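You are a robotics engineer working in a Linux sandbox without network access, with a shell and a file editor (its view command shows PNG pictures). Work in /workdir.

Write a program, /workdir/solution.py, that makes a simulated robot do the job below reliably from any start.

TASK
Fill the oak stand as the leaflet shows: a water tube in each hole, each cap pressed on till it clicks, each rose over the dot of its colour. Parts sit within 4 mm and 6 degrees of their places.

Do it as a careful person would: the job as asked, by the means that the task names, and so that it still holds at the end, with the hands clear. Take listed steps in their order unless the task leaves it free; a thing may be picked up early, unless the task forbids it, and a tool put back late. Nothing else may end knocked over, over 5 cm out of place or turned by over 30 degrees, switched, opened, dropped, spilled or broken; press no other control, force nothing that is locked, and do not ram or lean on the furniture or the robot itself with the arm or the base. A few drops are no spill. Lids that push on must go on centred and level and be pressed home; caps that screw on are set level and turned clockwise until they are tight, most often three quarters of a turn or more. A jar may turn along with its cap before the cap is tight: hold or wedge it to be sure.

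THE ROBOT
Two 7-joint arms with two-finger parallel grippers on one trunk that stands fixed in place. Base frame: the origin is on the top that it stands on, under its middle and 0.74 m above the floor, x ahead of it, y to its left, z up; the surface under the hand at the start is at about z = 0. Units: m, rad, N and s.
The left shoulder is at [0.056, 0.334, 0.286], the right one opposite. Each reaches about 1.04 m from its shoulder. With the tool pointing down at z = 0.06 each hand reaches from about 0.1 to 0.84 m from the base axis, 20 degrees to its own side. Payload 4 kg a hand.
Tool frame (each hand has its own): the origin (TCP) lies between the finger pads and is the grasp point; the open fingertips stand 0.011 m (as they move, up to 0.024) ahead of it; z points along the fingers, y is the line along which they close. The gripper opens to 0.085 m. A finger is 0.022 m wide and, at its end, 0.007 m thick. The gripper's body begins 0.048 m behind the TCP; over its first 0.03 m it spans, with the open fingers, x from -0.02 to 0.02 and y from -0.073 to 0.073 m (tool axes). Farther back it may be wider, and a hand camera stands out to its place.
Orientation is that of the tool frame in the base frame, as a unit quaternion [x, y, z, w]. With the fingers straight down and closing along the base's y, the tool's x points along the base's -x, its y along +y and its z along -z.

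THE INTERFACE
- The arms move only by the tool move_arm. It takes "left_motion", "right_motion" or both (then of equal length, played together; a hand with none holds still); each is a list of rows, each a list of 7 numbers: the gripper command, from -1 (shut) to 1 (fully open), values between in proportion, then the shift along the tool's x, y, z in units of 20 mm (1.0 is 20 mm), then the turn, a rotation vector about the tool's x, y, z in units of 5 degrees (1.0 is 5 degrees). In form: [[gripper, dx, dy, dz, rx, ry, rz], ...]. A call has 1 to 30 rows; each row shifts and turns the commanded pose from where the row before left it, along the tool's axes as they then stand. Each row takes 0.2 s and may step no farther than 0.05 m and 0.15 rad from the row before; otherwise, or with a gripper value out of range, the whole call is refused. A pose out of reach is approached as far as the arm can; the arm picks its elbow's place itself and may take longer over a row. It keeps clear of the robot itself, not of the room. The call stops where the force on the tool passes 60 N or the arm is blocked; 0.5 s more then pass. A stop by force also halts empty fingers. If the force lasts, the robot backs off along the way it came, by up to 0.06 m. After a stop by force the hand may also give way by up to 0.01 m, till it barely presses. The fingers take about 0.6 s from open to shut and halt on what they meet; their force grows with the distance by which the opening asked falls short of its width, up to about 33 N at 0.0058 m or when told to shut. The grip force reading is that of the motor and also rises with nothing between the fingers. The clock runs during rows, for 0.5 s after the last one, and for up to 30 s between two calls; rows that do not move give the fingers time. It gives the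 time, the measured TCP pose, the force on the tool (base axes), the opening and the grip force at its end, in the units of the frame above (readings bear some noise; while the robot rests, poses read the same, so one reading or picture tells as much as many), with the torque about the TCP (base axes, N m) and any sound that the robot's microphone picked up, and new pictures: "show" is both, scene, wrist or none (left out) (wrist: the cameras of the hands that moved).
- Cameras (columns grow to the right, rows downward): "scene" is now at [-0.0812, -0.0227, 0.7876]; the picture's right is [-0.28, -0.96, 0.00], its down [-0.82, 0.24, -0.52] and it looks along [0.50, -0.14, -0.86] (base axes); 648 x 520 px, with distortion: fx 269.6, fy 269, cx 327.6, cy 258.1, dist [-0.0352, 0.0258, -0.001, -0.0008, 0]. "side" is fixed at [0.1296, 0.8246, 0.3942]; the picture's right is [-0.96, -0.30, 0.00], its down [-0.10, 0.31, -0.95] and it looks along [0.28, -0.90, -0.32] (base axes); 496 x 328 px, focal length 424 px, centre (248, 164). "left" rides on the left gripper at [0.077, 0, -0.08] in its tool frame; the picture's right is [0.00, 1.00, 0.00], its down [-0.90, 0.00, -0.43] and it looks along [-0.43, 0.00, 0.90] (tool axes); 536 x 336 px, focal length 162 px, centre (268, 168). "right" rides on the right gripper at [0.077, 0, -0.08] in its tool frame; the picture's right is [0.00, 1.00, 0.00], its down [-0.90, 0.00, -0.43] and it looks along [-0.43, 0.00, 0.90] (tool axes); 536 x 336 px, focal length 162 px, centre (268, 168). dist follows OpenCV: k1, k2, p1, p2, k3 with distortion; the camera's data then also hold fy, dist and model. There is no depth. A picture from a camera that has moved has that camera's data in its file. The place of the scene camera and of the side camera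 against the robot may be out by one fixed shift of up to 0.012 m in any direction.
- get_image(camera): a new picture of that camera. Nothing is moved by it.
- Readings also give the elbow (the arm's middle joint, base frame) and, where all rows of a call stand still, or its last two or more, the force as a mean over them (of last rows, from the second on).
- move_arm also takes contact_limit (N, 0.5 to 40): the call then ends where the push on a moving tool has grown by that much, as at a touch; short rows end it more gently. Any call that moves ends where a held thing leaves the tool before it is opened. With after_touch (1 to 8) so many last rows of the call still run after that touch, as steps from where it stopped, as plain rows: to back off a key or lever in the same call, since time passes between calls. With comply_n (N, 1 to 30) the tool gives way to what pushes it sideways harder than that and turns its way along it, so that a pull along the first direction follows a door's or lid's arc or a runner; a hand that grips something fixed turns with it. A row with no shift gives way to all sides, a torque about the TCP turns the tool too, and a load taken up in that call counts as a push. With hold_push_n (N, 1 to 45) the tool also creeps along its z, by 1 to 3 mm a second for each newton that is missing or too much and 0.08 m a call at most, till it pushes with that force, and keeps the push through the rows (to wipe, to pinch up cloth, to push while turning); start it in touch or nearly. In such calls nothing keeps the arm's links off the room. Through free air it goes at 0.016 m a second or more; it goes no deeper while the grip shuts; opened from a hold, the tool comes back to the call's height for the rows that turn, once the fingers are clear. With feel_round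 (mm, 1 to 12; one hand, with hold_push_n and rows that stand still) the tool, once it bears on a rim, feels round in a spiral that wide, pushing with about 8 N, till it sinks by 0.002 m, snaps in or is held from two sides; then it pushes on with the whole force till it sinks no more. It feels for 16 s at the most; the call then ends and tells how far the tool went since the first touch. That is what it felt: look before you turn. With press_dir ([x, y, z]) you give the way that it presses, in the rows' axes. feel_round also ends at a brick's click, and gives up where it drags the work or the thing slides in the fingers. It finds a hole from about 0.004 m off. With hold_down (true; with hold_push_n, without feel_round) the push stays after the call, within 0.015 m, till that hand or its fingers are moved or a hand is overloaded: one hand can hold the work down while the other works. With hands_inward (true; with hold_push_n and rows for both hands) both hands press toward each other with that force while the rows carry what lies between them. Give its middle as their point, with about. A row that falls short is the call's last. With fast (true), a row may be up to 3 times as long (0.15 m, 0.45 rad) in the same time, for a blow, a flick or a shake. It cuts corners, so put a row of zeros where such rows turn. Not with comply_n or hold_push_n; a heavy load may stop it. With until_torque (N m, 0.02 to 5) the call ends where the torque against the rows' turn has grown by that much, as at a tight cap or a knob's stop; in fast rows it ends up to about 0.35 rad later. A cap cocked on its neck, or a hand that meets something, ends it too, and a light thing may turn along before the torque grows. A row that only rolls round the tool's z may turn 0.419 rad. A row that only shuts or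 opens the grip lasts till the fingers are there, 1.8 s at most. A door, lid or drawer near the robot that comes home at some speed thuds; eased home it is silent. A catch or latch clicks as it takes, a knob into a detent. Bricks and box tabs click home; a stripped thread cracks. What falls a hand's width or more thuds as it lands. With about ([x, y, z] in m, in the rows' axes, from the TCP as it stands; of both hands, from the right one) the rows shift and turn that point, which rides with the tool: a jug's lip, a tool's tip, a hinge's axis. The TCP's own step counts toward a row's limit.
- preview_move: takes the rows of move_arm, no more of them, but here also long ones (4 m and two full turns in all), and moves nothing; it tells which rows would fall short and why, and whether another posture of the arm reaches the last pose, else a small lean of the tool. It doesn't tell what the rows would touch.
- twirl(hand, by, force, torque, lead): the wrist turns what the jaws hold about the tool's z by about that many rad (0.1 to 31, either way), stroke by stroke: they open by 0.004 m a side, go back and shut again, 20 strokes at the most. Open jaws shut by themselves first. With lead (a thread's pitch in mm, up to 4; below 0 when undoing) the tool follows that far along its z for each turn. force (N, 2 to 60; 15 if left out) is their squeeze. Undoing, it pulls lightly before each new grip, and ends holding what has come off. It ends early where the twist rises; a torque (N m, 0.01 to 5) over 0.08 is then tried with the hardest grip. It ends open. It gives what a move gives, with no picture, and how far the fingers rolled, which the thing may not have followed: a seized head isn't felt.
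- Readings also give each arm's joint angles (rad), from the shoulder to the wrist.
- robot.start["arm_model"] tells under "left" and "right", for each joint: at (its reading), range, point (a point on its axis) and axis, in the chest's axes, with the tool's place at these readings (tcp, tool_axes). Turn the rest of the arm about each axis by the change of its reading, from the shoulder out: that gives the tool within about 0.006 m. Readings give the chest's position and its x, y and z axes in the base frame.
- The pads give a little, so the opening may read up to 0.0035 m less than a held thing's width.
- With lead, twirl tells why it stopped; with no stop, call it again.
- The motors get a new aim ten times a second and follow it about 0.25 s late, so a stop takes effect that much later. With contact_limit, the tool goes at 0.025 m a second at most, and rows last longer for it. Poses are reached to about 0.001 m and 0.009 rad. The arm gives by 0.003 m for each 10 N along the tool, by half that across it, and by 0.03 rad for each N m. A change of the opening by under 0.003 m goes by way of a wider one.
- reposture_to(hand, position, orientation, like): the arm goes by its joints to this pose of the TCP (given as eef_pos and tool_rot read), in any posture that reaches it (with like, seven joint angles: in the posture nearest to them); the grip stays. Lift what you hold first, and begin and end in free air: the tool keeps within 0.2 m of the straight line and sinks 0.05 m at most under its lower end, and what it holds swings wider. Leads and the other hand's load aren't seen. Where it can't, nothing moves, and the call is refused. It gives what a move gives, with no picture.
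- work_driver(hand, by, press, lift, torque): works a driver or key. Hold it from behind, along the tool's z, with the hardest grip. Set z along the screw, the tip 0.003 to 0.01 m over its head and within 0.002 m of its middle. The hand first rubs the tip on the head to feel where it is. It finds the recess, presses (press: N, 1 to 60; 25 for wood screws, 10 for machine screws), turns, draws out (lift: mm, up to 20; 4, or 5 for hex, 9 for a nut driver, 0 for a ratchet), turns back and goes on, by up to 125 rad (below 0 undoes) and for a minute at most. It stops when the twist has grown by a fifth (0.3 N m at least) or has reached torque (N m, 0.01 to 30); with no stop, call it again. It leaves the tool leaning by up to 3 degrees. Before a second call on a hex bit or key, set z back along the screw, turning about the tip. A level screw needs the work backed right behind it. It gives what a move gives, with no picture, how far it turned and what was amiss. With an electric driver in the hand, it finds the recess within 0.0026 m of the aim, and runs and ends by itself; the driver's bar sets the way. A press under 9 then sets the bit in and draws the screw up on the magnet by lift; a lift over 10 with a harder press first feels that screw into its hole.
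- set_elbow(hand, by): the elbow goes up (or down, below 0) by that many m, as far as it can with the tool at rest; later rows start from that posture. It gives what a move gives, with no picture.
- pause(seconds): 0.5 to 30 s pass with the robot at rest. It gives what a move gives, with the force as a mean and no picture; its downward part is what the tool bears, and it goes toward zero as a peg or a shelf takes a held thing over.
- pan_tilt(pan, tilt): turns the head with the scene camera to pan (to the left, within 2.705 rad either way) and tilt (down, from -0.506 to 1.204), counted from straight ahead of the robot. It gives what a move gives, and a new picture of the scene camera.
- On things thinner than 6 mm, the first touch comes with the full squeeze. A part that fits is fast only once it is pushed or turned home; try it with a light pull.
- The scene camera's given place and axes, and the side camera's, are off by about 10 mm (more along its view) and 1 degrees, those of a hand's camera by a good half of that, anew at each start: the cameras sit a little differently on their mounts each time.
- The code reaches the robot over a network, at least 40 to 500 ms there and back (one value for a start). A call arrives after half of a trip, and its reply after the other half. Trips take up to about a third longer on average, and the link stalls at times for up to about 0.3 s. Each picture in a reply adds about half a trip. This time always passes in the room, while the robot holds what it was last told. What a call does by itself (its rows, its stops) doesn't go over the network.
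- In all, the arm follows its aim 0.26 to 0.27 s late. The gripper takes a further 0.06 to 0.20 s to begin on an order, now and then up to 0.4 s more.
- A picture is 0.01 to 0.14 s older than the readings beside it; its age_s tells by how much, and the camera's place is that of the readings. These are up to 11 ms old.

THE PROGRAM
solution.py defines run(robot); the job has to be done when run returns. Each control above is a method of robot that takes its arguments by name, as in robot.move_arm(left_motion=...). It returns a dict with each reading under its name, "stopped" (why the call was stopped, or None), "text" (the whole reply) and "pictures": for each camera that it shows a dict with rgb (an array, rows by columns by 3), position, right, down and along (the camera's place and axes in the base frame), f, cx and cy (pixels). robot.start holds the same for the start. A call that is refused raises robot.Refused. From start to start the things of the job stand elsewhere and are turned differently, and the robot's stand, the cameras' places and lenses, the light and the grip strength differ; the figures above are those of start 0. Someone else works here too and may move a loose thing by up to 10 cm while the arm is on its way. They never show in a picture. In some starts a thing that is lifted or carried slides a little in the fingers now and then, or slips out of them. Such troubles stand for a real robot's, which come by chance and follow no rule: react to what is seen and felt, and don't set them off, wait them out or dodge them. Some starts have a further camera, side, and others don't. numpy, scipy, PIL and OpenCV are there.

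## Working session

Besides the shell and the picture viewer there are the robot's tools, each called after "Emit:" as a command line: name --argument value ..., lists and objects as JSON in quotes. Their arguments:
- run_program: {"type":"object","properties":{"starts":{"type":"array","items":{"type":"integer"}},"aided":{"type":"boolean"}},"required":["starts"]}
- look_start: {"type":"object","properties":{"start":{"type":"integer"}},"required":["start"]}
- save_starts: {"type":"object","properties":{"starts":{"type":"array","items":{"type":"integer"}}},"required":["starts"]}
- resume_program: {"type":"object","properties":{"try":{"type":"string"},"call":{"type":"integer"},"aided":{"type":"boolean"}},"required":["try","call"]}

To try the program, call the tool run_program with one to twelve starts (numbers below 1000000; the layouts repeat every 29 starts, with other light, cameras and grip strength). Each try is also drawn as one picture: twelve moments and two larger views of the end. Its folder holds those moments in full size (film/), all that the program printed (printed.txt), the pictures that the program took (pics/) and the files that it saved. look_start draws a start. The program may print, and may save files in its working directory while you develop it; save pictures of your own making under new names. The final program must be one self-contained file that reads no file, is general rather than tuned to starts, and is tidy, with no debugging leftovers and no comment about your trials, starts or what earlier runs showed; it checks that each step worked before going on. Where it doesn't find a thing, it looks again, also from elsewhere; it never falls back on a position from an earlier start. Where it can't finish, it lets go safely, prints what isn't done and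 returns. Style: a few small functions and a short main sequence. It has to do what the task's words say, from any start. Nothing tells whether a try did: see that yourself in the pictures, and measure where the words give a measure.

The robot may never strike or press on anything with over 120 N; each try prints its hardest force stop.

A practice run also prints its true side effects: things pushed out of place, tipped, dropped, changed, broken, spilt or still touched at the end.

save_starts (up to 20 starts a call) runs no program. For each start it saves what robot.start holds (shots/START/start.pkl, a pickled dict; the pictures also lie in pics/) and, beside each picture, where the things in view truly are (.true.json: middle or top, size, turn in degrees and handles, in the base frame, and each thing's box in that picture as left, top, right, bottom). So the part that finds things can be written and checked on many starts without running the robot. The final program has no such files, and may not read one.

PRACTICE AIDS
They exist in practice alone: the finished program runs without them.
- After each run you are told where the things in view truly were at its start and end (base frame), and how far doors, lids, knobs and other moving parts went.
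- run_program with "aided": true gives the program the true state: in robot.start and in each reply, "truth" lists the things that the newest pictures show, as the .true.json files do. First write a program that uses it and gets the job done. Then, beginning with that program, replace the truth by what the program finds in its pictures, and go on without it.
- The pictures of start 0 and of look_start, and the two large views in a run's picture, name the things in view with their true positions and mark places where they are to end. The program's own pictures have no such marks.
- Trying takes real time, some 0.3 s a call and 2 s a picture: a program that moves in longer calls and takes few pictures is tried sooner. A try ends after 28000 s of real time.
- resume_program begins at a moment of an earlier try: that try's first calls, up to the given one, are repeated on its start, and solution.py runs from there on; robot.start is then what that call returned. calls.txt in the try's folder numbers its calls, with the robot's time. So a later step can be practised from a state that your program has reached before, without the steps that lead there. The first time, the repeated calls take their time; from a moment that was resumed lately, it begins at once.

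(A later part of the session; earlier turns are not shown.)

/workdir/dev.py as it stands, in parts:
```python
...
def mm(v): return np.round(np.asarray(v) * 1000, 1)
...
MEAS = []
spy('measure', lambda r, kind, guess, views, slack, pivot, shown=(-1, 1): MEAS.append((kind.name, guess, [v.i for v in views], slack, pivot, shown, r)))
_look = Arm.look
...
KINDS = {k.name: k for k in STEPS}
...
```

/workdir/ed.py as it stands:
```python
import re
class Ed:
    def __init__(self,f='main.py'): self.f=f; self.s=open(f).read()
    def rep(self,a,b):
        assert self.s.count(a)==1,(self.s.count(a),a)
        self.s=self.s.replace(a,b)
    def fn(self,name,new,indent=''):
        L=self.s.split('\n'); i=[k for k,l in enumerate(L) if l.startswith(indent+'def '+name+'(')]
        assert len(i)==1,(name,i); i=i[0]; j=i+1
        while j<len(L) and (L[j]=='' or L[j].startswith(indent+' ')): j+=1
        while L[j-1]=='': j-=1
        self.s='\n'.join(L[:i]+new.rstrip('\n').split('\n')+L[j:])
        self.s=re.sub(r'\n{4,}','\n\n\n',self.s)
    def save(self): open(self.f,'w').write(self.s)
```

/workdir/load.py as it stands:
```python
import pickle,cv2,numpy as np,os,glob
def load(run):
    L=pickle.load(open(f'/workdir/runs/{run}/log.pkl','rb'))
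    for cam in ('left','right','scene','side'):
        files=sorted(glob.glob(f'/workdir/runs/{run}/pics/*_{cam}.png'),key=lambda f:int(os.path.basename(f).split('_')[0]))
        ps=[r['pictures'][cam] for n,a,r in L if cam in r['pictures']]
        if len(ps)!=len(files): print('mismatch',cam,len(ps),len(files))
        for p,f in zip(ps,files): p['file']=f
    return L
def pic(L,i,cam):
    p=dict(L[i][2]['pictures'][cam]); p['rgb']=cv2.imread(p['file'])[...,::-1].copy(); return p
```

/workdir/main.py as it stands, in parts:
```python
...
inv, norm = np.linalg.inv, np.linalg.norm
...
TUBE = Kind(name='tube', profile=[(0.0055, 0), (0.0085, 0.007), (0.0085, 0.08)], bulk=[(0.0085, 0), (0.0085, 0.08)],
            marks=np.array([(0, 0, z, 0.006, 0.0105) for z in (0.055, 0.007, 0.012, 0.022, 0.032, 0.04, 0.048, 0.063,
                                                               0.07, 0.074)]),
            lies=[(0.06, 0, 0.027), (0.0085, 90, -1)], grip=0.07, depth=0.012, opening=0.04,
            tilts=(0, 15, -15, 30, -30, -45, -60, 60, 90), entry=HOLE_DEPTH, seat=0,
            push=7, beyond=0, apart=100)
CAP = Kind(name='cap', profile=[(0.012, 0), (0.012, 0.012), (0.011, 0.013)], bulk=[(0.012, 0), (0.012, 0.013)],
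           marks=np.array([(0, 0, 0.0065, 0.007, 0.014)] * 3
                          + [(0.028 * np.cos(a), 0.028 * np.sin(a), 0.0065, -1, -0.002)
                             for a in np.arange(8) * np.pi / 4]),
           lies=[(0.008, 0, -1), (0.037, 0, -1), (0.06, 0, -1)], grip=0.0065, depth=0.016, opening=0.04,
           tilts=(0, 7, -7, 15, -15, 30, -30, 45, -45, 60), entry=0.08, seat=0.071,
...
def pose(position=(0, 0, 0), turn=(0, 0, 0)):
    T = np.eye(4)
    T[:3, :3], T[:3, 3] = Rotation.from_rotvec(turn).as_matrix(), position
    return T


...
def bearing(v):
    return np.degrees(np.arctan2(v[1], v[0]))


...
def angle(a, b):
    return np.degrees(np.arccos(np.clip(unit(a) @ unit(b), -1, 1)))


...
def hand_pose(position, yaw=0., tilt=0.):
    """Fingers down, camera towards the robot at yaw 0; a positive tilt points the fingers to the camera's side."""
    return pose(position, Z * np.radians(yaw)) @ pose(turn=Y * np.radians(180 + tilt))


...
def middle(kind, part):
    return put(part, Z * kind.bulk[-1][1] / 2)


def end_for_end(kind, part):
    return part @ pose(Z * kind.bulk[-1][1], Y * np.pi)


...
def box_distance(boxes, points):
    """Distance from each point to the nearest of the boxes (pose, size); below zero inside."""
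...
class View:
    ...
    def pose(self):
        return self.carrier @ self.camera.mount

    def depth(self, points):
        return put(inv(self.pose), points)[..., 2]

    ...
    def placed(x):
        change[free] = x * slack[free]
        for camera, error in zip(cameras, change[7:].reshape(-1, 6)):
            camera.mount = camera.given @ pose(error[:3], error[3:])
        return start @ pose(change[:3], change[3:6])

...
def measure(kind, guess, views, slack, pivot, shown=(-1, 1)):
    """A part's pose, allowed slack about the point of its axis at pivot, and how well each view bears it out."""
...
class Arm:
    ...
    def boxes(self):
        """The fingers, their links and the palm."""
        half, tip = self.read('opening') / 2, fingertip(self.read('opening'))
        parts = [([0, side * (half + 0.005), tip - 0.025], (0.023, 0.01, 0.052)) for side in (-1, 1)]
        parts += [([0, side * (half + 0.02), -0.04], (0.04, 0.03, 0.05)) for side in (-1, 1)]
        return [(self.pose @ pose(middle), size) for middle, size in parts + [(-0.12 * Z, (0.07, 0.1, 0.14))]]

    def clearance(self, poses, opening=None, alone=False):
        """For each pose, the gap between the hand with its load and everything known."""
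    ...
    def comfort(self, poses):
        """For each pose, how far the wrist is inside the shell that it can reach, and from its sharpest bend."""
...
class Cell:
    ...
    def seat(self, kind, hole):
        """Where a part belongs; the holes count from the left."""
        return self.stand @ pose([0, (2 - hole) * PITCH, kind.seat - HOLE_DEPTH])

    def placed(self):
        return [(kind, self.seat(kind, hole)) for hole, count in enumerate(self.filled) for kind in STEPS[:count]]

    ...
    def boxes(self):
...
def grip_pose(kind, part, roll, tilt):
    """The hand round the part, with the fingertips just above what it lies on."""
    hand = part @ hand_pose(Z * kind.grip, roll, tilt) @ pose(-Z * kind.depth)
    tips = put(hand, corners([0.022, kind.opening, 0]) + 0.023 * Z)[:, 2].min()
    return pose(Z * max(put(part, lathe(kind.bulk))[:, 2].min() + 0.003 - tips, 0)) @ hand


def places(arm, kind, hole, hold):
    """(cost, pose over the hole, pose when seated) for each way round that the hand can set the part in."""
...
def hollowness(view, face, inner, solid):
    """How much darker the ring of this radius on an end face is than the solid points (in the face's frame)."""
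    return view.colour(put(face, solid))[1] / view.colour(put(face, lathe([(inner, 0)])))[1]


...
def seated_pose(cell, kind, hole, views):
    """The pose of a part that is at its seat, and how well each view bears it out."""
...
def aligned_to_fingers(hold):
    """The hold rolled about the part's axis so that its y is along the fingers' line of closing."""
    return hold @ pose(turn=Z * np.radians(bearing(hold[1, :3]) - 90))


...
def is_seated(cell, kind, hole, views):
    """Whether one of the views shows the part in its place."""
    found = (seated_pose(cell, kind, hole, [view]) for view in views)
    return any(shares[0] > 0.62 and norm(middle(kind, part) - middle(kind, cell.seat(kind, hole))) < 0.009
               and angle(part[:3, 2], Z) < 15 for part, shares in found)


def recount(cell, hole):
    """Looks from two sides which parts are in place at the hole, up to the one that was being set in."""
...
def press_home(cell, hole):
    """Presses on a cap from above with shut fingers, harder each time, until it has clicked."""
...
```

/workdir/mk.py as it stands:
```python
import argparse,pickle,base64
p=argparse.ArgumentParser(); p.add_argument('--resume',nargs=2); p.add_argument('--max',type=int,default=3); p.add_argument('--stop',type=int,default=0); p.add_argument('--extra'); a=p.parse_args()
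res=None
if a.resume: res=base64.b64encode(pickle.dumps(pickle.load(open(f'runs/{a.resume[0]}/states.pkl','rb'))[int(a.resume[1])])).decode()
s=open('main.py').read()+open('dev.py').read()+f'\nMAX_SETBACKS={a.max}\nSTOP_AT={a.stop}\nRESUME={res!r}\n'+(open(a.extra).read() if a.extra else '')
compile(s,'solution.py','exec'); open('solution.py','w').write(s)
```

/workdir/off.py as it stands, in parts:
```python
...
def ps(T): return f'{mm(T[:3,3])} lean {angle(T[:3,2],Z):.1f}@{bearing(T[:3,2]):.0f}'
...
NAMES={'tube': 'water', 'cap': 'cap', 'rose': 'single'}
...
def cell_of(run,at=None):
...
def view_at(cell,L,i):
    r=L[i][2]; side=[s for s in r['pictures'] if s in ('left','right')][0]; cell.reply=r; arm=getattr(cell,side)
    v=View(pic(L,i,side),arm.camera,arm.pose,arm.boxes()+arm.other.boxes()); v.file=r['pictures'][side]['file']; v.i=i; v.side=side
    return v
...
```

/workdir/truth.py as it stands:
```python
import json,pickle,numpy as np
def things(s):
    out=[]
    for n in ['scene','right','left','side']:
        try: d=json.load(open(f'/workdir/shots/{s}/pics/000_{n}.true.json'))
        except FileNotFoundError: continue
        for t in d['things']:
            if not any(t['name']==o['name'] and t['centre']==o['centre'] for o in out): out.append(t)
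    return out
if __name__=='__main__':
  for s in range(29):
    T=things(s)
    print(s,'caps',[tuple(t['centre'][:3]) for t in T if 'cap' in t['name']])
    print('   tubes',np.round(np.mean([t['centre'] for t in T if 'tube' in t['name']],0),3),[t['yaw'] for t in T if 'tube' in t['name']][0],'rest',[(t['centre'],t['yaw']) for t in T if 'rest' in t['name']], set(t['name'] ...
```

```bash
cd /workdir; cat > t_b.py <<'E'
from off import *
for run,at,yaw in (('041_start12',333,168),('041_start20',293,176)):
    L=load(run); cell=cell_of(run,at); cell.reply=L[at-8][2]
    t=[p for k,p,c in cell.loose if k is TUBE][0]; cell.loose=[x for x in cell.loose if x[0] is not TUBE]
    print(run,ps(t))
    for hole in range(5):
      print(hole,[(arm.side[0],tilt,len(o),round(o[0][0],1) if o else None) for arm in cell.arms for tilt in (30,-30,45,-45,60,-60,75,90) for o in [places(arm,TUBE,hole,inv(hand_pose(Z*TUBE.grip,0,tilt)@pose(-Z*TUBE.depth)))]])
    for part in (t,end_for_end(TUBE,t)):
      for arm in cell.arms:
        for tilt in (30,-30,45,-45,60,-60,90):
            rolls=range(0,360,5); hands=[grip_pose(TUBE,part,r,tilt) for r in rolls]
            gap,ease=arm.clearance(hands,0.04,True),arm.comfort(hands)
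            ok=[k for k,h in enumerate(hands) if abs(h[2,1])<0.2 and h[2,2]<-0.45]
            print(round(bearing(part[:3,2])),arm.side,tilt,[(rolls[k],round(gap[k]*1000),round(ease[k]*1000)) for k in ok])
E
python3 t_b.py
```

```text
041_start12 [333.7 -33.6   8.5] lean 90.0@-12
0 [('l', 30, 21, np.float64(0.6)), ('l', -30, 21, np.float64(0.6)), ('l', 45, 19, np.float64(0.9)), ('l', -45, 18, np.float64(0.8)), ('l', 60, 15, np.float64(2.2)), ('l', -60, 12, np.float64(2.1)), ('l', 75, 3, np.float64(2.2)), ('l', 90, 0, None), ('r', 30, 24, np.float64(0.7)), ('r', -30, 24, np.float64(0.6)), ('r', 45, 19, np.float64(0.8)), ('r', -45, 19, np.float64(0.8)), ('r', 60, 12, np.float64(1.2)), ('r', -60, 11, np.float64(0.9)), ('r', 75, 1, np.float64(1.2)), ('r', 90, 0, None)]
1 [('l', 30, 24, np.float64(0.6)), ('l', -30, 24, np.float64(0.6)), ('l', 45, 20, np.float64(0.7)), ('l', -45, 19, np.float64(0.6)), ('l', 60, 10, np.float64(1.1)), ('l', -60, 8, np.float64(1.1)), ('l', 75, 1, np.float64(1.1)), ('l', 90, 0, None), ('r', 30, 19, np.float64(0.7)), ('r', -30, 19, np.float64(0.9)), ('r', 45, 18, np.float64(0.8)), ('r', -45, 18, np.float64(0.9)), ('r', 60, 15, np.float64(2.2)), ('r', -60, 11, np.float64(2.2)), ('r', 75, 0, None), ('r', 90, 0, None)]
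2 [('l', 30, 23, np.float64(0.6)), ('l', -30, 23, np.float64(0.6)), ('l', 45, 17, np.float64(0.8)), ('l', -45, 16, np.float64(0.9)), ('l', 60, 9, np.float64(1.3)), ('l', -60, 7, np.float64(1.2)), ('l', 75, 2, np.float64(1.3)), ('l', 90, 0, None), ('r', 30, 17, np.float64(0.7)), ('r', -30, 17, np.float64(1.2)), ('r', 45, 17, np.float64(1.2)), ('r', -45, 16, np.float64(1.3)), ('r', 60, 14, np.float64(2.3)), ('r', -60, 10, np.float64(2.3)), ('r', 75, 0, None), ('r', 90, 0, None)]
3 [('l', 30, 15, np.float64(0.6)), ('l', -30, 15, np.float64(1.2)), ('l', 45, 13, np.float64(1.2)), ('l', -45, 12, np.float64(1.3)), ('l', 60, 11, np.float64(2.3)), ('l', -60, 8, np.float64(2.3)), ('l', 75, 2, np.float64(2.8)), ('l', 90, 0, None), ('r', 30, 15, np.float64(0.7)), ('r', -30, 15, np.float64(1.5)), ('r', 45, 15, np.float64(1.4)), ('r', -45, 14, np.float64(1.5)), ('r', 60, 16, np.float64(1.9)), ('r', -60, 8, np.float64(2.2)), ('r', 75, 3, np.float64(1.9)), ('r', 90, 0, None)]
4 [('l', 30, 10, np.float64(0.5)), ('l', -30, 10, np.float64(0.9)), ('l', 45, 10, np.float64(0.9)), ('l', -45, 9, np.float64(1.2)), ('l', 60, 10, np.float64(2.3)), ('l', -60, 6, np.float64(2.3)), ('l', 75, 0, None), ('l', 90, 0, None), ('r', 30, 13, np.float64(0.2)), ('r', -30, 13, np.float64(1.1)), ('r', 45, 15, np.float64(0.9)), ('r', -45, 14, np.float64(1.4)), ('r', 60, 17, np.float64(1.3)), ('r', -60, 9, np.float64(1.2)), ('r', 75, 3, np.float64(1.3)), ('r', 90, 0, None)]
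-12 left 30 [(170, -92, -34), (175, -94, -39), (180, -84, -45), (185, -74, -50), (190, -66, -56)]
-12 left -30 [(0, -84, -45), (5, -76, -50), (10, -72, -56), (350, -92, -34), (355, -94, -39)]
-12 left 45 [(170, -62, 24), (175, -58, 17), (180, -55, 8), (185, -52, 0), (190, -49, -9)]
-12 left -45 [(0, -58, 8), (5, -56, 0), (10, -54, -9), (350, -62, 24), (355, -59, 17)]
-12 left 60 [(170, -14, 90), (175, -14, 80), (180, -14, 69), (185, -12, 57), (190, -11, 45)]
-12 left -60 [(0, -16, 69), (5, -14, 57), (10, -12, 45), (350, -20, 90), (355, -18, 80)]
-12 left 90 [(170, 4, 185), (175, 5, 177), (180, 5, 168), (185, 5, 157), (190, 4, 145)]
-12 right 30 [(170, -92, 29), (175, -94, 34), (180, -84, 39), (185, -74, 43), (190, -66, 47)]
-12 right -30 [(0, -84, 39), (5, -76, 43), (10, -72, 47), (350, -92, 29), (355, -94, 34)]
-12 right 45 [(170, -62, 62), (175, -58, 69), (180, -55, 76), (185, -52, 81), (190, -49, 85)]
-12 right -45 [(0, -58, 76), (5, -56, 81), (10, -54, 85), (350, -62, 62), (355, -59, 69)]
-12 right 60 [(170, -14, 95), (175, -14, 104), (180, -14, 112), (185, -12, 119), (190, -11, 124)]
-12 right -60 [(0, -16, 112), (5, -14, 119), (10, -12, 124), (350, -20, 95), (355, -18, 104)]
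-12 right 90 [(170, 4, 157), (175, 5, 171), (180, 5, 185), (185, 5, 180), (190, 4, 159)]
168 left 30 [(0, -22, 81), (5, -24, 68), (10, -28, 55), (350, -21, 106), (355, -20, 93)]
168 left -30 [(170, -21, 106), (175, -20, 93), (180, -20, 81), (185, -24, 68), (190, -28, 55)]
168 left 45 [(0, -18, 82), (5, -24, 64), (10, -28, 46), (350, -23, 118), (355, -17, 100)]
168 left -45 [(170, -23, 118), (175, -17, 100), (180, -18, 82), (185, -24, 64), (190, -28, 46)]
168 left 60 [(0, -10, 110), (5, -9, 90), (10, -8, 71), (350, -10, 152), (355, -8, 131)]
168 left -60 [(170, -10, 152), (175, -7, 131), (180, -3, 110), (185, -5, 90), (190, -7, 71)]
168 left 90 [(0, 5, 180), (5, 5, 190), (10, 1, 185), (350, 3, 156), (355, 5, 168)]
168 right 30 [(0, -22, 123), (5, -24, 129), (10, -28, 127), (350, -21, 97), (355, -20, 109)]
168 right -30 [(170, -21, 97), (175, -20, 109), (180, -20, 123), (185, -24, 129), (190, -28, 127)]
168 right 45 [(0, -18, 104), (5, -24, 124), (10, -28, 144), (350, -23, 65), (355, -17, 85)]
168 right -45 [(170, -23, 65), (175, -17, 85), (180, -18, 104), (185, -24, 124), (190, -28, 144)]
168 right 60 [(0, -10, 107), (5, -9, 131), (10, -8, 155), (350, -10, 59), (355, -8, 83)]
168 right -60 [(170, -10, 59), (175, -7, 83), (180, -3, 107), (185, -5, 131), (190, -7, 155)]
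168 right 90 [(0, 5, 167), (5, 5, 179), (10, 1, 164), (350, 3, 121), (355, 5, 144)]
041_start20 [319.9 -41.3   8.5] lean 90.0@176
0 [('l', 30, 19, np.float64(0.6)), ('l', -30, 18, np.float64(0.9)), ('l', 45, 14, np.float64(1.0)), ('l', -45, 13, np.float64(1.3)), ('l', 60, 12, np.float64(2.4)), ('l', -60, 10, np.float64(2.4)), ('l', 75, 2, np.float64(2.4)), ('l', 90, 0, None), ('r', 30, 16, np.float64(0.6)), ('r', -30, 15, np.float64(1.5)), ('r', 45, 14, np.float64(1.3)), ('r', -45, 14, np.float64(1.5)), ('r', 60, 12, np.float64(2.5)), ('r', -60, 12, np.float64(2.5)), ('r', 75, 2, np.float64(3.7)), ('r', 90, 0, None)]
1 [('l', 30, 22, np.float64(0.6)), ('l', -30, 21, np.float64(0.6)), ('l', 45, 15, np.float64(0.6)), ('l', -45, 14, np.float64(0.6)), ('l', 60, 11, np.float64(0.6)), ('l', -60, 10, np.float64(0.6)), ('l', 75, 2, np.float64(0.6)), ('l', 90, 0, None), ('r', 30, 15, np.float64(0.6)), ('r', -30, 14, np.float64(1.5)), ('r', 45, 13, np.float64(1.5)), ('r', -45, 13, np.float64(1.5)), ('r', 60, 13, np.float64(1.0)), ('r', -60, 11, np.float64(1.0)), ('r', 75, 1, np.float64(0.6)), ('r', 90, 0, None)]
2 [('l', 30, 20, np.float64(0.6)), ('l', -30, 20, np.float64(1.4)), ('l', 45, 14, np.float64(1.5)), ('l', -45, 13, np.float64(1.5)), ('l', 60, 12, np.float64(1.4)), ('l', -60, 10, np.float64(1.4)), ('l', 75, 2, np.float64(1.1)), ('l', 90, 0, None), ('r', 30, 12, np.float64(0.6)), ('r', -30, 12, np.float64(1.5)), ('r', 45, 12, np.float64(1.5)), ('r', -45, 11, np.float64(1.5)), ('r', 60, 13, np.float64(1.6)), ('r', -60, 9, np.float64(1.7)), ('r', 75, 3, np.float64(1.1)), ('r', 90, 0, None)]
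3 [('l', 30, 10, np.float64(0.8)), ('l', -30, 10, np.float64(1.7)), ('l', 45, 9, np.float64(1.6)), ('l', -45, 8, np.float64(1.9)), ('l', 60, 8, np.float64(2.5)), ('l', -60, 4, np.float64(3.0)), ('l', 75, 0, None), ('l', 90, 0, None), ('r', 30, 10, np.float64(0.9)), ('r', -30, 10, np.float64(2.2)), ('r', 45, 13, np.float64(1.5)), ('r', -45, 12, np.float64(2.1)), ('r', 60, 14, np.float64(2.3)), ('r', -60, 6, np.float64(2.2)), ('r', 75, 2, np.float64(2.2)), ('r', 90, 0, None)]
4 [('l', 30, 4, np.float64(2.0)), ('l', -30, 4, np.float64(2.3)), ('l', 45, 4, np.float64(2.1)), ('l', -45, 4, np.float64(2.1)), ('l', 60, 5, np.float64(2.9)), ('l', -60, 1, np.float64(3.0)), ('l', 75, 0, None), ('l', 90, 0, None), ('r', 30, 8, np.float64(0.7)), ('r', -30, 8, np.float64(2.6)), ('r', 45, 12, np.float64(1.7)), ('r', -45, 11, np.float64(1.7)), ('r', 60, 13, np.float64(1.4)), ('r', -60, 4, np.float64(1.4)), ('r', 75, 2, np.float64(2.2)), ('r', 90, 0, None)]
176 left 30 [(170, -32, 126), (175, -39, 129), (180, -53, 129), (185, -55, 115), (190, -56, 102)]
176 left -30 [(0, -53, 129), (5, -55, 115), (10, -56, 102), (350, -32, 126), (355, -39, 129)]
176 left 45 [(170, -30, 149), (175, -31, 130), (180, -32, 110), (185, -30, 90), (190, -26, 71)]
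176 left -45 [(0, -32, 110), (5, -30, 90), (10, -26, 71), (350, -30, 149), (355, -31, 130)]
176 left 60 [(170, -8, 159), (175, -9, 136), (180, -10, 112), (185, -9, 88), (190, -8, 64)]
176 left -60 [(0, -10, 112), (5, -8, 88), (10, -5, 64), (350, -8, 159), (355, -9, 136)]
176 left 90 [(170, -1, 163), (175, -2, 178), (180, -3, 169), (185, -1, 146), (190, 3, 123)]
176 right 30 [(170, -32, 70), (175, -39, 82), (180, -53, 95), (185, -55, 107), (190, -56, 120)]
176 right -30 [(0, -53, 95), (5, -55, 107), (10, -56, 120), (350, -32, 70), (355, -39, 82)]
176 right 45 [(170, -30, 29), (175, -31, 48), (180, -32, 68), (185, -30, 87), (190, -26, 106)]
176 right -45 [(0, -32, 68), (5, -30, 87), (10, -26, 106), (350, -30, 29), (355, -31, 48)]
176 right 60 [(170, -8, 12), (175, -9, 36), (180, -10, 61), (185, -9, 85), (190, -8, 109)]
176 right -60 [(0, -10, 61), (5, -8, 85), (10, -5, 109), (350, -8, 12), (355, -9, 36)]
176 right 90 [(170, -1, 61), (175, -2, 85), (180, -3, 109), (185, -1, 133), (190, 3, 158)]
-4 left 30 [(0, -83, 40), (5, -84, 35), (10, -85, 29), (350, -84, 47), (355, -83, 44)]
-4 left -30 [(170, -84, 47), (175, -83, 44), (180, -83, 40), (185, -84, 35), (190, -85, 29)]
-4 left 45 [(0, -54, 76), (5, -54, 70), (10, -56, 62), (350, -54, 86), (355, -53, 81)]
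-4 left -45 [(170, -54, 86), (175, -53, 81), (180, -54, 76), (185, -54, 70), (190, -56, 62)]
-4 left 60 [(0, -1, 113), (5, 0, 104), (10, 1, 95), (350, 0, 125), (355, 0, 119)]
-4 left -60 [(170, -5, 125), (175, -4, 119), (180, -4, 113), (185, -3, 104), (190, -2, 95)]
-4 left 90 [(0, 5, 184), (5, 5, 170), (10, 4, 156), (350, 4, 160), (355, 5, 181)]
-4 right 30 [(0, -83, 60), (5, -84, 63), (10, -85, 66), (350, -84, 52), (355, -83, 57)]
-4 right -30 [(170, -84, 52), (175, -83, 57), (180, -83, 60), (185, -84, 63), (190, -85, 66)]
-4 right 45 [(0, -54, 94), (5, -54, 98), (10, -56, 102), (350, -54, 82), (355, -53, 88)]
-4 right -45 [(170, -54, 82), (175, -53, 88), (180, -54, 94), (185, -54, 98), (190, -56, 102)]
-4 right 60 [(0, -1, 129), (5, 0, 135), (10, 1, 139), (350, 0, 113), (355, 0, 121)]
-4 right -60 [(170, -5, 113), (175, -4, 121), (180, -4, 129), (185, -3, 135), (190, -2, 139)]
-4 right 90 [(0, 5, 141), (5, 5, 119), (10, 4, 98), (350, 4, 171), (355, 5, 164)]
```

```bash
cd /workdir; cp main.py old/main_041.py; cat > e10.py <<'E'
from ed import Ed
e=Ed()
e.rep("""        self.light, self.green, self.wood = (r + g + b) / 3, g - (r + b) / 2, r - b
""","""        self.light, self.green, self.wood = (r + g + b) / 3, g - (r + b) / 2, r - b
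        self.dark_green = self.green - 0.1 * self.light  # also sets off a part in the hand's shadow
""")
e.rep("T, swell = placed(x), change[6]","T, swell = placed(x), np.clip(change[6], -0.8, 0.8)")
e.rep("def measure(kind, guess, views, slack, pivot, shown=(-1, 1)):","def measure(kind, guess, views, slack, pivot, shown=(-1, 1), channel='green'):")
e.rep("np.subtract(shown, pivot), first, reaches=reaches)","np.subtract(shown, pivot), first, channel, reaches)")
e.rep("""        part, shares = measure(kind, arm.pose @ aligned_to_fingers(hold), views, slack, kind.grip, (-1, 0.095))
""","""        guess = arm.pose @ aligned_to_fingers(hold)
        part, shares = measure(kind, guess, views, slack, kind.grip, (-1, 0.095), 'dark_green')
""")
e.rep("    return 3.5\n","    return 2.2\n")
e.rep("""    spots = sorted(spots[box_distance(arm.cell.boxes()[1:], spots) > 0.055], key=lambda spot: norm(spot - 0.35 * X))
    for spot, yaw in product(spots[:24], np.radians(range(0, 360, 30))):
""","""    room = np.minimum(box_distance(arm.cell.boxes()[1:], spots), 0.11)
    spots = spots[np.argsort(norm(spots - 0.35 * X, axis=1) - 5 * room)]
    for spot, yaw in product(spots[:24], np.radians(range(0, 360, 30))):
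""")
e.rep("""        if kind is CAP and cell.filled[hole] == 2 and not press_home(cell, hole):
            print(f'not done: the cap of hole {hole + 1} from the left has not clicked')
""","""        if kind is CAP and cell.filled[hole] == 2 and not press_home(cell, hole):
            print(f'the cap of hole {hole + 1} from the left was not heard to click')
            cell.filled[hole] = 1
            recount(cell, hole)
""")
e.save()
E
python3 e10.py; sed -i 's/shown=(-1, 1): MEAS.append/shown=(-1, 1), channel=None: MEAS.append/' dev.py
cat > t_c.py <<'E'
from off import *
import sys,os,main,importlib.util
from multiprocessing import Pool
sp=importlib.util.spec_from_file_location('old','old/main_041.py'); old=importlib.util.module_from_spec(sp); sp.loader.exec_module(old)
def one(run):
    out=[]
    L=load(run); M=pickle.load(open(f'runs/{run}/meas.pkl','rb'))
    for name,guess,ids,slack,pivot,shown,r in M:
        k=KINDS[name]; c=middle(k,r[0])
        if c[2]>0.1: continue
        ts=[t for n,a,rr in L[ids[-1]:ids[0]-1:-1] for t in rr.get('truth') or [] if NAMES[name] in t['name']]
        if not ts: continue
        t=min(ts,key=lambda t:norm(t['centre']-c))
        cell=cell_of(run,ids[-1]); vs=[view_at(cell,L,i) for i in ids]
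        a=old.measure(getattr(old,name.upper()),guess,vs,slack,pivot,shown); b=measure(k,guess,vs,slack,pivot,shown)
        if abs(a[1]-b[1]).max()>0.08: print(run,ids,name,mm(middle(k,a[0])-t['centre']),a[1],mm(middle(k,b[0])-t['centre']),b[1],flush=True)
if __name__=='__main__':
    run='041_start20'; L=load(run)
    for i in (1013,1014):
        cell=cell_of(run,i); v=view_at(cell,L,i)
        print([ (h,seated_pose(cell,CAP,h,[v])[1]) for h in range(5)])
    runs=[r for r in sorted(os.listdir('runs')) if r>='036' and os.path.exists(f'runs/{r}/meas.pkl')]
    with Pool(2) as p: p.map(one,runs,1)
E
OMP_NUM_THREADS=1 python3 t_c.py; cat t_cal.py
```

```text
[(0, array([1.])), (1, array([1.])), (2, array([1.])), (3, array([1.])), (4, array([0.83]))]
[(0, array([0.])), (1, array([0.33])), (2, array([1.])), (3, array([0.62])), (4, array([0.81]))]
037_start2 [266, 268] tube [ 45.8  47.  -78. ] [0.78 0.47] [ 46.3  47.4 -77.9] [0.74 0.56]
037_start2 [737] cap [-2.9  0.3 -3. ] [0.93] [-2.8  0.4 -3. ] [0.77]
037_start9 [705] cap [13.4 -8.1 -3. ] [0.68] [14.4 -6.5 -3. ] [0.5]
037_start2 [737, 739] cap [-1.7 -0.9  0.3] [0.86 0.85] [-4.6 -0.9 -3.8] [0.72 0.84]
037_start2 [866] cap [-0.9 -1.4 -3. ] [0.64] [ 0.8 -1.4 -3. ] [0.54]
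037_start9 [1017, 1018] tube [3.3 0.3 0.4] [0.2  0.45] [2.2 3.1 6.3] [0.32 0.49]
037_start9 [1034, 1035] tube [2.1 1.9 0. ] [0.15 0.7 ] [0.8 3.7 4. ] [0.22 0.61]
037_start9 [1042, 1043] tube [-1.1  0.1 -0.6] [0.68 0.49] [-1.  -0.5 -1.3] [0.78 0.49]
037_start9 [1045, 1046] tube [-0.6 -3.4 -0.8] [0.23 0.51] [-0.7 -1.7  6.6] [0.14 0.52]
037_start9 [1109] cap [47.5 48.2 -8. ] [0.66] [45.6 48.6 -8. ] [0.5]
037_start2 [1186] rose [ 10.9 -21.9 -26.7] [0.58] [  3.1  -5.1 -27.9] [0.77]
037_start2 [1269] rose [  1.3  11.5 -26.9] [0.99] [  1.1  11.3 -26.9] [0.86]
037_start2 [1269, 1271] rose [  1.3  11.5 -26.9] [0.99 0.  ] [  1.2  11.3 -26.9] [0.86 0.  ]
039_start4 [301] tube [-9.3  6.   5. ] [0.54] [-5.9  7.   5. ] [0.71]
041_start12 [383] tube [232.5 -34.8  -7. ] [0.52] [228.8 -27.9  -7. ] [0.41]
from off import *
import sys
run=sys.argv[1]
L=load(run); cell=cell_of(run)
S=pickle.load(open(f'runs/{run}/states.pkl','rb'))
idx=looks(L,1,min(S))
ims=[]
for i in idx:
    v=view_at(cell,L,i)
    im=cv2.imread(v.file)
    pts=put(cell.stand,corners(STAND)-Z*STAND[2]/2)
    top=put(cell.stand,[[x*0.03,y*0.18,0] for x,y in((-1,-1),(-1,1),(1,1),(1,-1))])
    P=v.project(top)
    cv2.polylines(im,[np.rint(P*16).astype(np.int32)],True,(0,0,255),1,cv2.LINE_AA,4)
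    cv2.putText(im,f'{i} {v.side}',(3,14),0,0.5,(0,0,255),1)
    ims.append(im)
print(idx)
sheet(ims[:3]+ims[12:],3)
```

```bash
cd /workdir; cat > t_d.py <<'E'
from off import *
import sys,os,re
from multiprocessing import Pool
def one(run):
    L=load(run); out=[]; hole=None
    for l in open(f'runs/{run}/out.txt'):
        m=re.match(r'(\d+) PICK (\w+) (\d)',l)
        if m: kind,hole=m.group(2),int(m.group(3))
        m=re.match(r'(\d+)   is_seated True',l)
        if m and hole is not None:
            i=int(m.group(1)); cell=cell_of(run,i)
            if not L[i][2].get('pictures'): continue
            for j in (i-1,i):
                if not L[j][2].get('pictures'): continue
                v=view_at(cell,L,j); seat=cell.seat(CAP,hole)
                part,sh=seated_pose(cell,CAP,hole,[v])
                el=90-angle(v.pose[:3,3]-seat[:3,3],Z)
                h=hollowness(v,seat@pose(Z*0.004),0.003,np.outer([-0.02,-0.025,-0.03],Z))
                c=middle(CAP,part); ins=v.at(v.inset,c[None])[0]*v.depth(c)/v.f
                out.append((kind,round(el),sh[0],norm(c-middle(CAP,seat))*1000,h,ins*1000,run,j))
    return out
if __name__=='__main__':
    runs=[r for r in sorted(os.listdir('runs')) if r>='031' and os.path.exists(f'runs/{r}/meas.pkl')]
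    with Pool(2) as p: res=sum(p.map(one,runs,1),[])
    for kind in ('tube','cap','rose'):
        for lo,hi in ((0,40),(40,65),(65,91)):
            a=np.array([r[2:6] for r in res if r[0]==kind and lo<=r[1]<hi])
            if len(a): print(kind,lo,hi,len(a),*[f'{n} {np.nanpercentile(a[:,k],[0,5,50,95,100])}' for k,n in enumerate(('share','off','dark','inset'))])
    pickle.dump(res,open('t_d.pkl','wb'))
E
OMP_NUM_THREADS=1 python3 t_d.py
```

```text
tube 0 40 78 share [0.   0.   0.5  0.79 1.  ] off [ 0.    0.    5.55 12.99 89.97] dark [0.78 0.79 0.85 0.99 1.12] inset [-4.68 -1.64  4.02  8.03 10.92]
tube 40 65 37 share [0.38 0.87 1.   1.   1.  ] off [ 5.72 27.29 51.27 59.96 62.26] dark [1.26 2.34 3.47 4.26 4.8 ] inset [-1.98  4.89 11.5  12.21 12.28]
tube 65 91 35 share [0.48 0.97 1.   1.   1.  ] off [ 6.02 27.12 39.61 56.23 60.88] dark [0.6  0.69 3.87 5.98 7.36] inset [ 5.56  7.72 10.93 11.69 11.79]
cap 0 40 108 share [0.   0.07 0.94 1.   1.  ] off [ 0.    0.42  2.35  8.23 65.68] dark [0.73 0.76 1.33 1.91 2.33] inset [-1.86 -0.65  6.44 11.58 11.89]
cap 40 65 38 share [0.89 0.94 1.   1.   1.  ] off [0.24 0.34 1.03 1.93 2.1 ] dark [1.1  1.25 1.81 2.62 2.65] inset [10.15 10.79 11.46 11.92 12.2 ]
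cap 65 91 17 share [0.9 0.9 1.  1.  1. ] off [ 0.46  0.46  0.83 12.9  58.7 ] dark [0.51 0.55 1.62 2.18 2.24] inset [10.11 10.43 11.27 12.02 12.07]
rose 0 40 34 share [0.   0.   0.   0.93 0.93] off [0.   0.   0.   1.56 1.87] dark [2.01 2.01 2.01 2.01 2.01] inset [ 7.45  7.7   9.45 11.17 11.34]
rose 40 65 83 share [0.   0.   0.92 0.96 0.97] off [0.   0.   0.87 1.99 5.07] dark [1.17 1.24 1.47 1.93 2.84] inset [ 1.11  3.54  9.81 11.16 11.61]
```

```bash
cd /workdir; python3 - <<'E'
import pickle,numpy as np
from off import *
res=pickle.load(open('t_d.pkl','rb')); Ls={}
rows=[]
for kind,el,sh,off,h,ins,run,j in res:
    if kind=='rose': continue
    ok=sh>0.62 and off<9
    if kind=='tube' and ok: print('BARE passes',el,round(sh,2),round(off,1),round(h,2),round(ins,1),run,j)
    if kind=='cap' and (not ok or h<1.2): print('cap',ok,el,round(sh,2),round(off,1),round(h,2),round(ins,1),run,j)
E
```

```text
BARE passes 27 0.79 6.2 0.89 5.9 036_start16 207
BARE passes 26 0.77 7.3 0.85 8.7 036_start21 196
cap True 60 1.0 1.1 1.1 11.4 036_start21 247
BARE passes 27 0.64 7.1 0.88 7.3 036_start26 147
cap False 27 0.56 5.5 0.78 6.4 036_start26 384
cap False 27 0.52 5.8 0.78 7.0 036_start26 434
cap False 28 0.53 5.6 0.78 6.6 036_start26 485
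cap False 27 0.51 5.5 0.78 7.1 036_start26 535
cap False 27 0.58 5.0 0.84 6.9 036_start26 590
cap False 27 0.55 5.1 0.79 6.5 036_start26 628
BARE passes 26 0.71 8.4 0.85 8.3 036_start8 203
cap False 26 0.53 4.3 0.77 5.4 037_start2 387
cap False 27 0.54 4.3 0.73 4.8 037_start2 504
cap False 27 0.52 4.9 0.76 5.1 037_start2 573
cap False 27 0.55 5.0 0.8 4.3 037_start2 710
cap False 27 0.69 18.2 0.79 8.7 037_start2 809
cap False 26 0.57 4.8 0.78 4.1 037_start2 841
cap False 27 0.66 9.5 0.81 7.7 037_start2 890
BARE passes 28 0.81 6.9 0.99 2.8 037_start9 260
cap False 26 0.0 0.0 0.77 6.7 037_start9 333
cap False 26 0.51 6.1 0.73 7.8 037_start9 493
cap False 27 1.0 65.7 0.82 11.4 037_start9 530
cap False 27 0.52 5.1 0.78 5.6 037_start9 567
cap False 27 0.62 6.2 1.01 1.8 037_start9 678
cap False 27 1.0 65.2 0.83 4.8 037_start9 724
cap False 27 0.62 6.1 1.16 1.6 037_start9 760
cap True 27 0.62 6.1 1.0 1.7 037_start9 798
cap False 27 0.59 5.4 0.99 6.3 037_start9 834
cap False 27 0.56 6.3 0.77 1.0 037_start9 867
cap False 27 0.6 6.0 0.95 0.9 037_start9 905
cap False 27 0.61 6.3 1.0 1.5 037_start9 945
cap False 27 0.56 5.6 1.01 0.1 037_start9 977
cap False 27 0.62 5.7 1.0 1.1 037_start9 1083
cap False 28 0.54 4.9 0.9 -0.9 037_start9 1128
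cap False 27 0.54 5.5 0.89 0.0 037_start9 1163
BARE passes 27 0.73 4.3 0.88 7.3 038_start26 150
cap False 27 1.0 54.6 0.83 5.6 038_start8 385
cap True 67 1.0 1.4 1.1 10.7 038_start9 320
cap False 27 0.52 5.3 0.86 -0.7 038_start9 374
cap False 27 0.0 0.0 0.88 3.8 038_start9 425
cap False 27 0.52 5.0 0.74 6.2 039_start4 370
cap False 27 0.52 5.0 0.82 6.2 039_start4 431
cap False 28 0.52 4.9 0.75 6.5 039_start4 635
cap False 27 0.55 4.7 0.8 6.4 039_start4 677
cap False 27 0.06 7.3 0.84 0.6 039_start4 800
cap False 26 0.53 6.9 0.8 5.9 039_start4 844
cap False 26 0.45 8.2 0.8 1.7 039_start4 876
cap False 27 0.07 3.3 0.76 3.3 039_start4 912
cap False 27 0.48 8.3 0.77 7.5 039_start4 957
cap False 27 0.12 3.2 0.78 3.7 039_start4 1022
cap False 27 0.56 7.3 0.79 6.0 039_start4 1054
cap False 27 0.06 5.6 0.84 1.8 039_start4 1086
cap False 28 0.08 6.5 0.84 -0.0 040_start4 114
cap False 26 0.05 3.6 0.79 2.8 040_start4 164
cap False 27 0.48 7.9 0.81 1.1 040_start4 220
cap False 27 0.48 7.8 0.79 6.6 040_start4 295
cap False 27 0.54 7.9 0.79 6.7 040_start4 363
cap False 27 0.52 8.0 0.77 1.7 040_start4 414
cap False 27 0.55 5.4 0.75 7.0 041_start20 944
cap False 88 1.0 58.7 0.56 10.7 041_start20 1013
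cap True 86 1.0 0.9 0.51 11.2 041_start20 1059
```

```bash
cd /workdir; cat > e11.py <<'E'
from ed import Ed
e=Ed()
e.fn('is_seated','''def is_seated(cell, kind, hole, views):
    """Whether one of the views shows the part in its place; a cap is darker than the tube under it."""
    for view in views:
        part, shares = seated_pose(cell, kind, hole, [view])
        off = norm(middle(kind, part) - middle(kind, cell.seat(kind, hole)))
        if shares[0] > 0.62 and off < 0.009 and angle(part[:3, 2], Z) < 15:
            if kind is not CAP or hollowness(view, part @ pose(Z * 0.004), 0.003, np.outer([-0.02, -0.03], Z)) > 1.05:
                return True
    return False
''')
e.save()
E
python3 e11.py; awk 'length>120{print FILENAME": "FNR}' main.py; python3 mk.py --max 12
```

```text
(no output)
```

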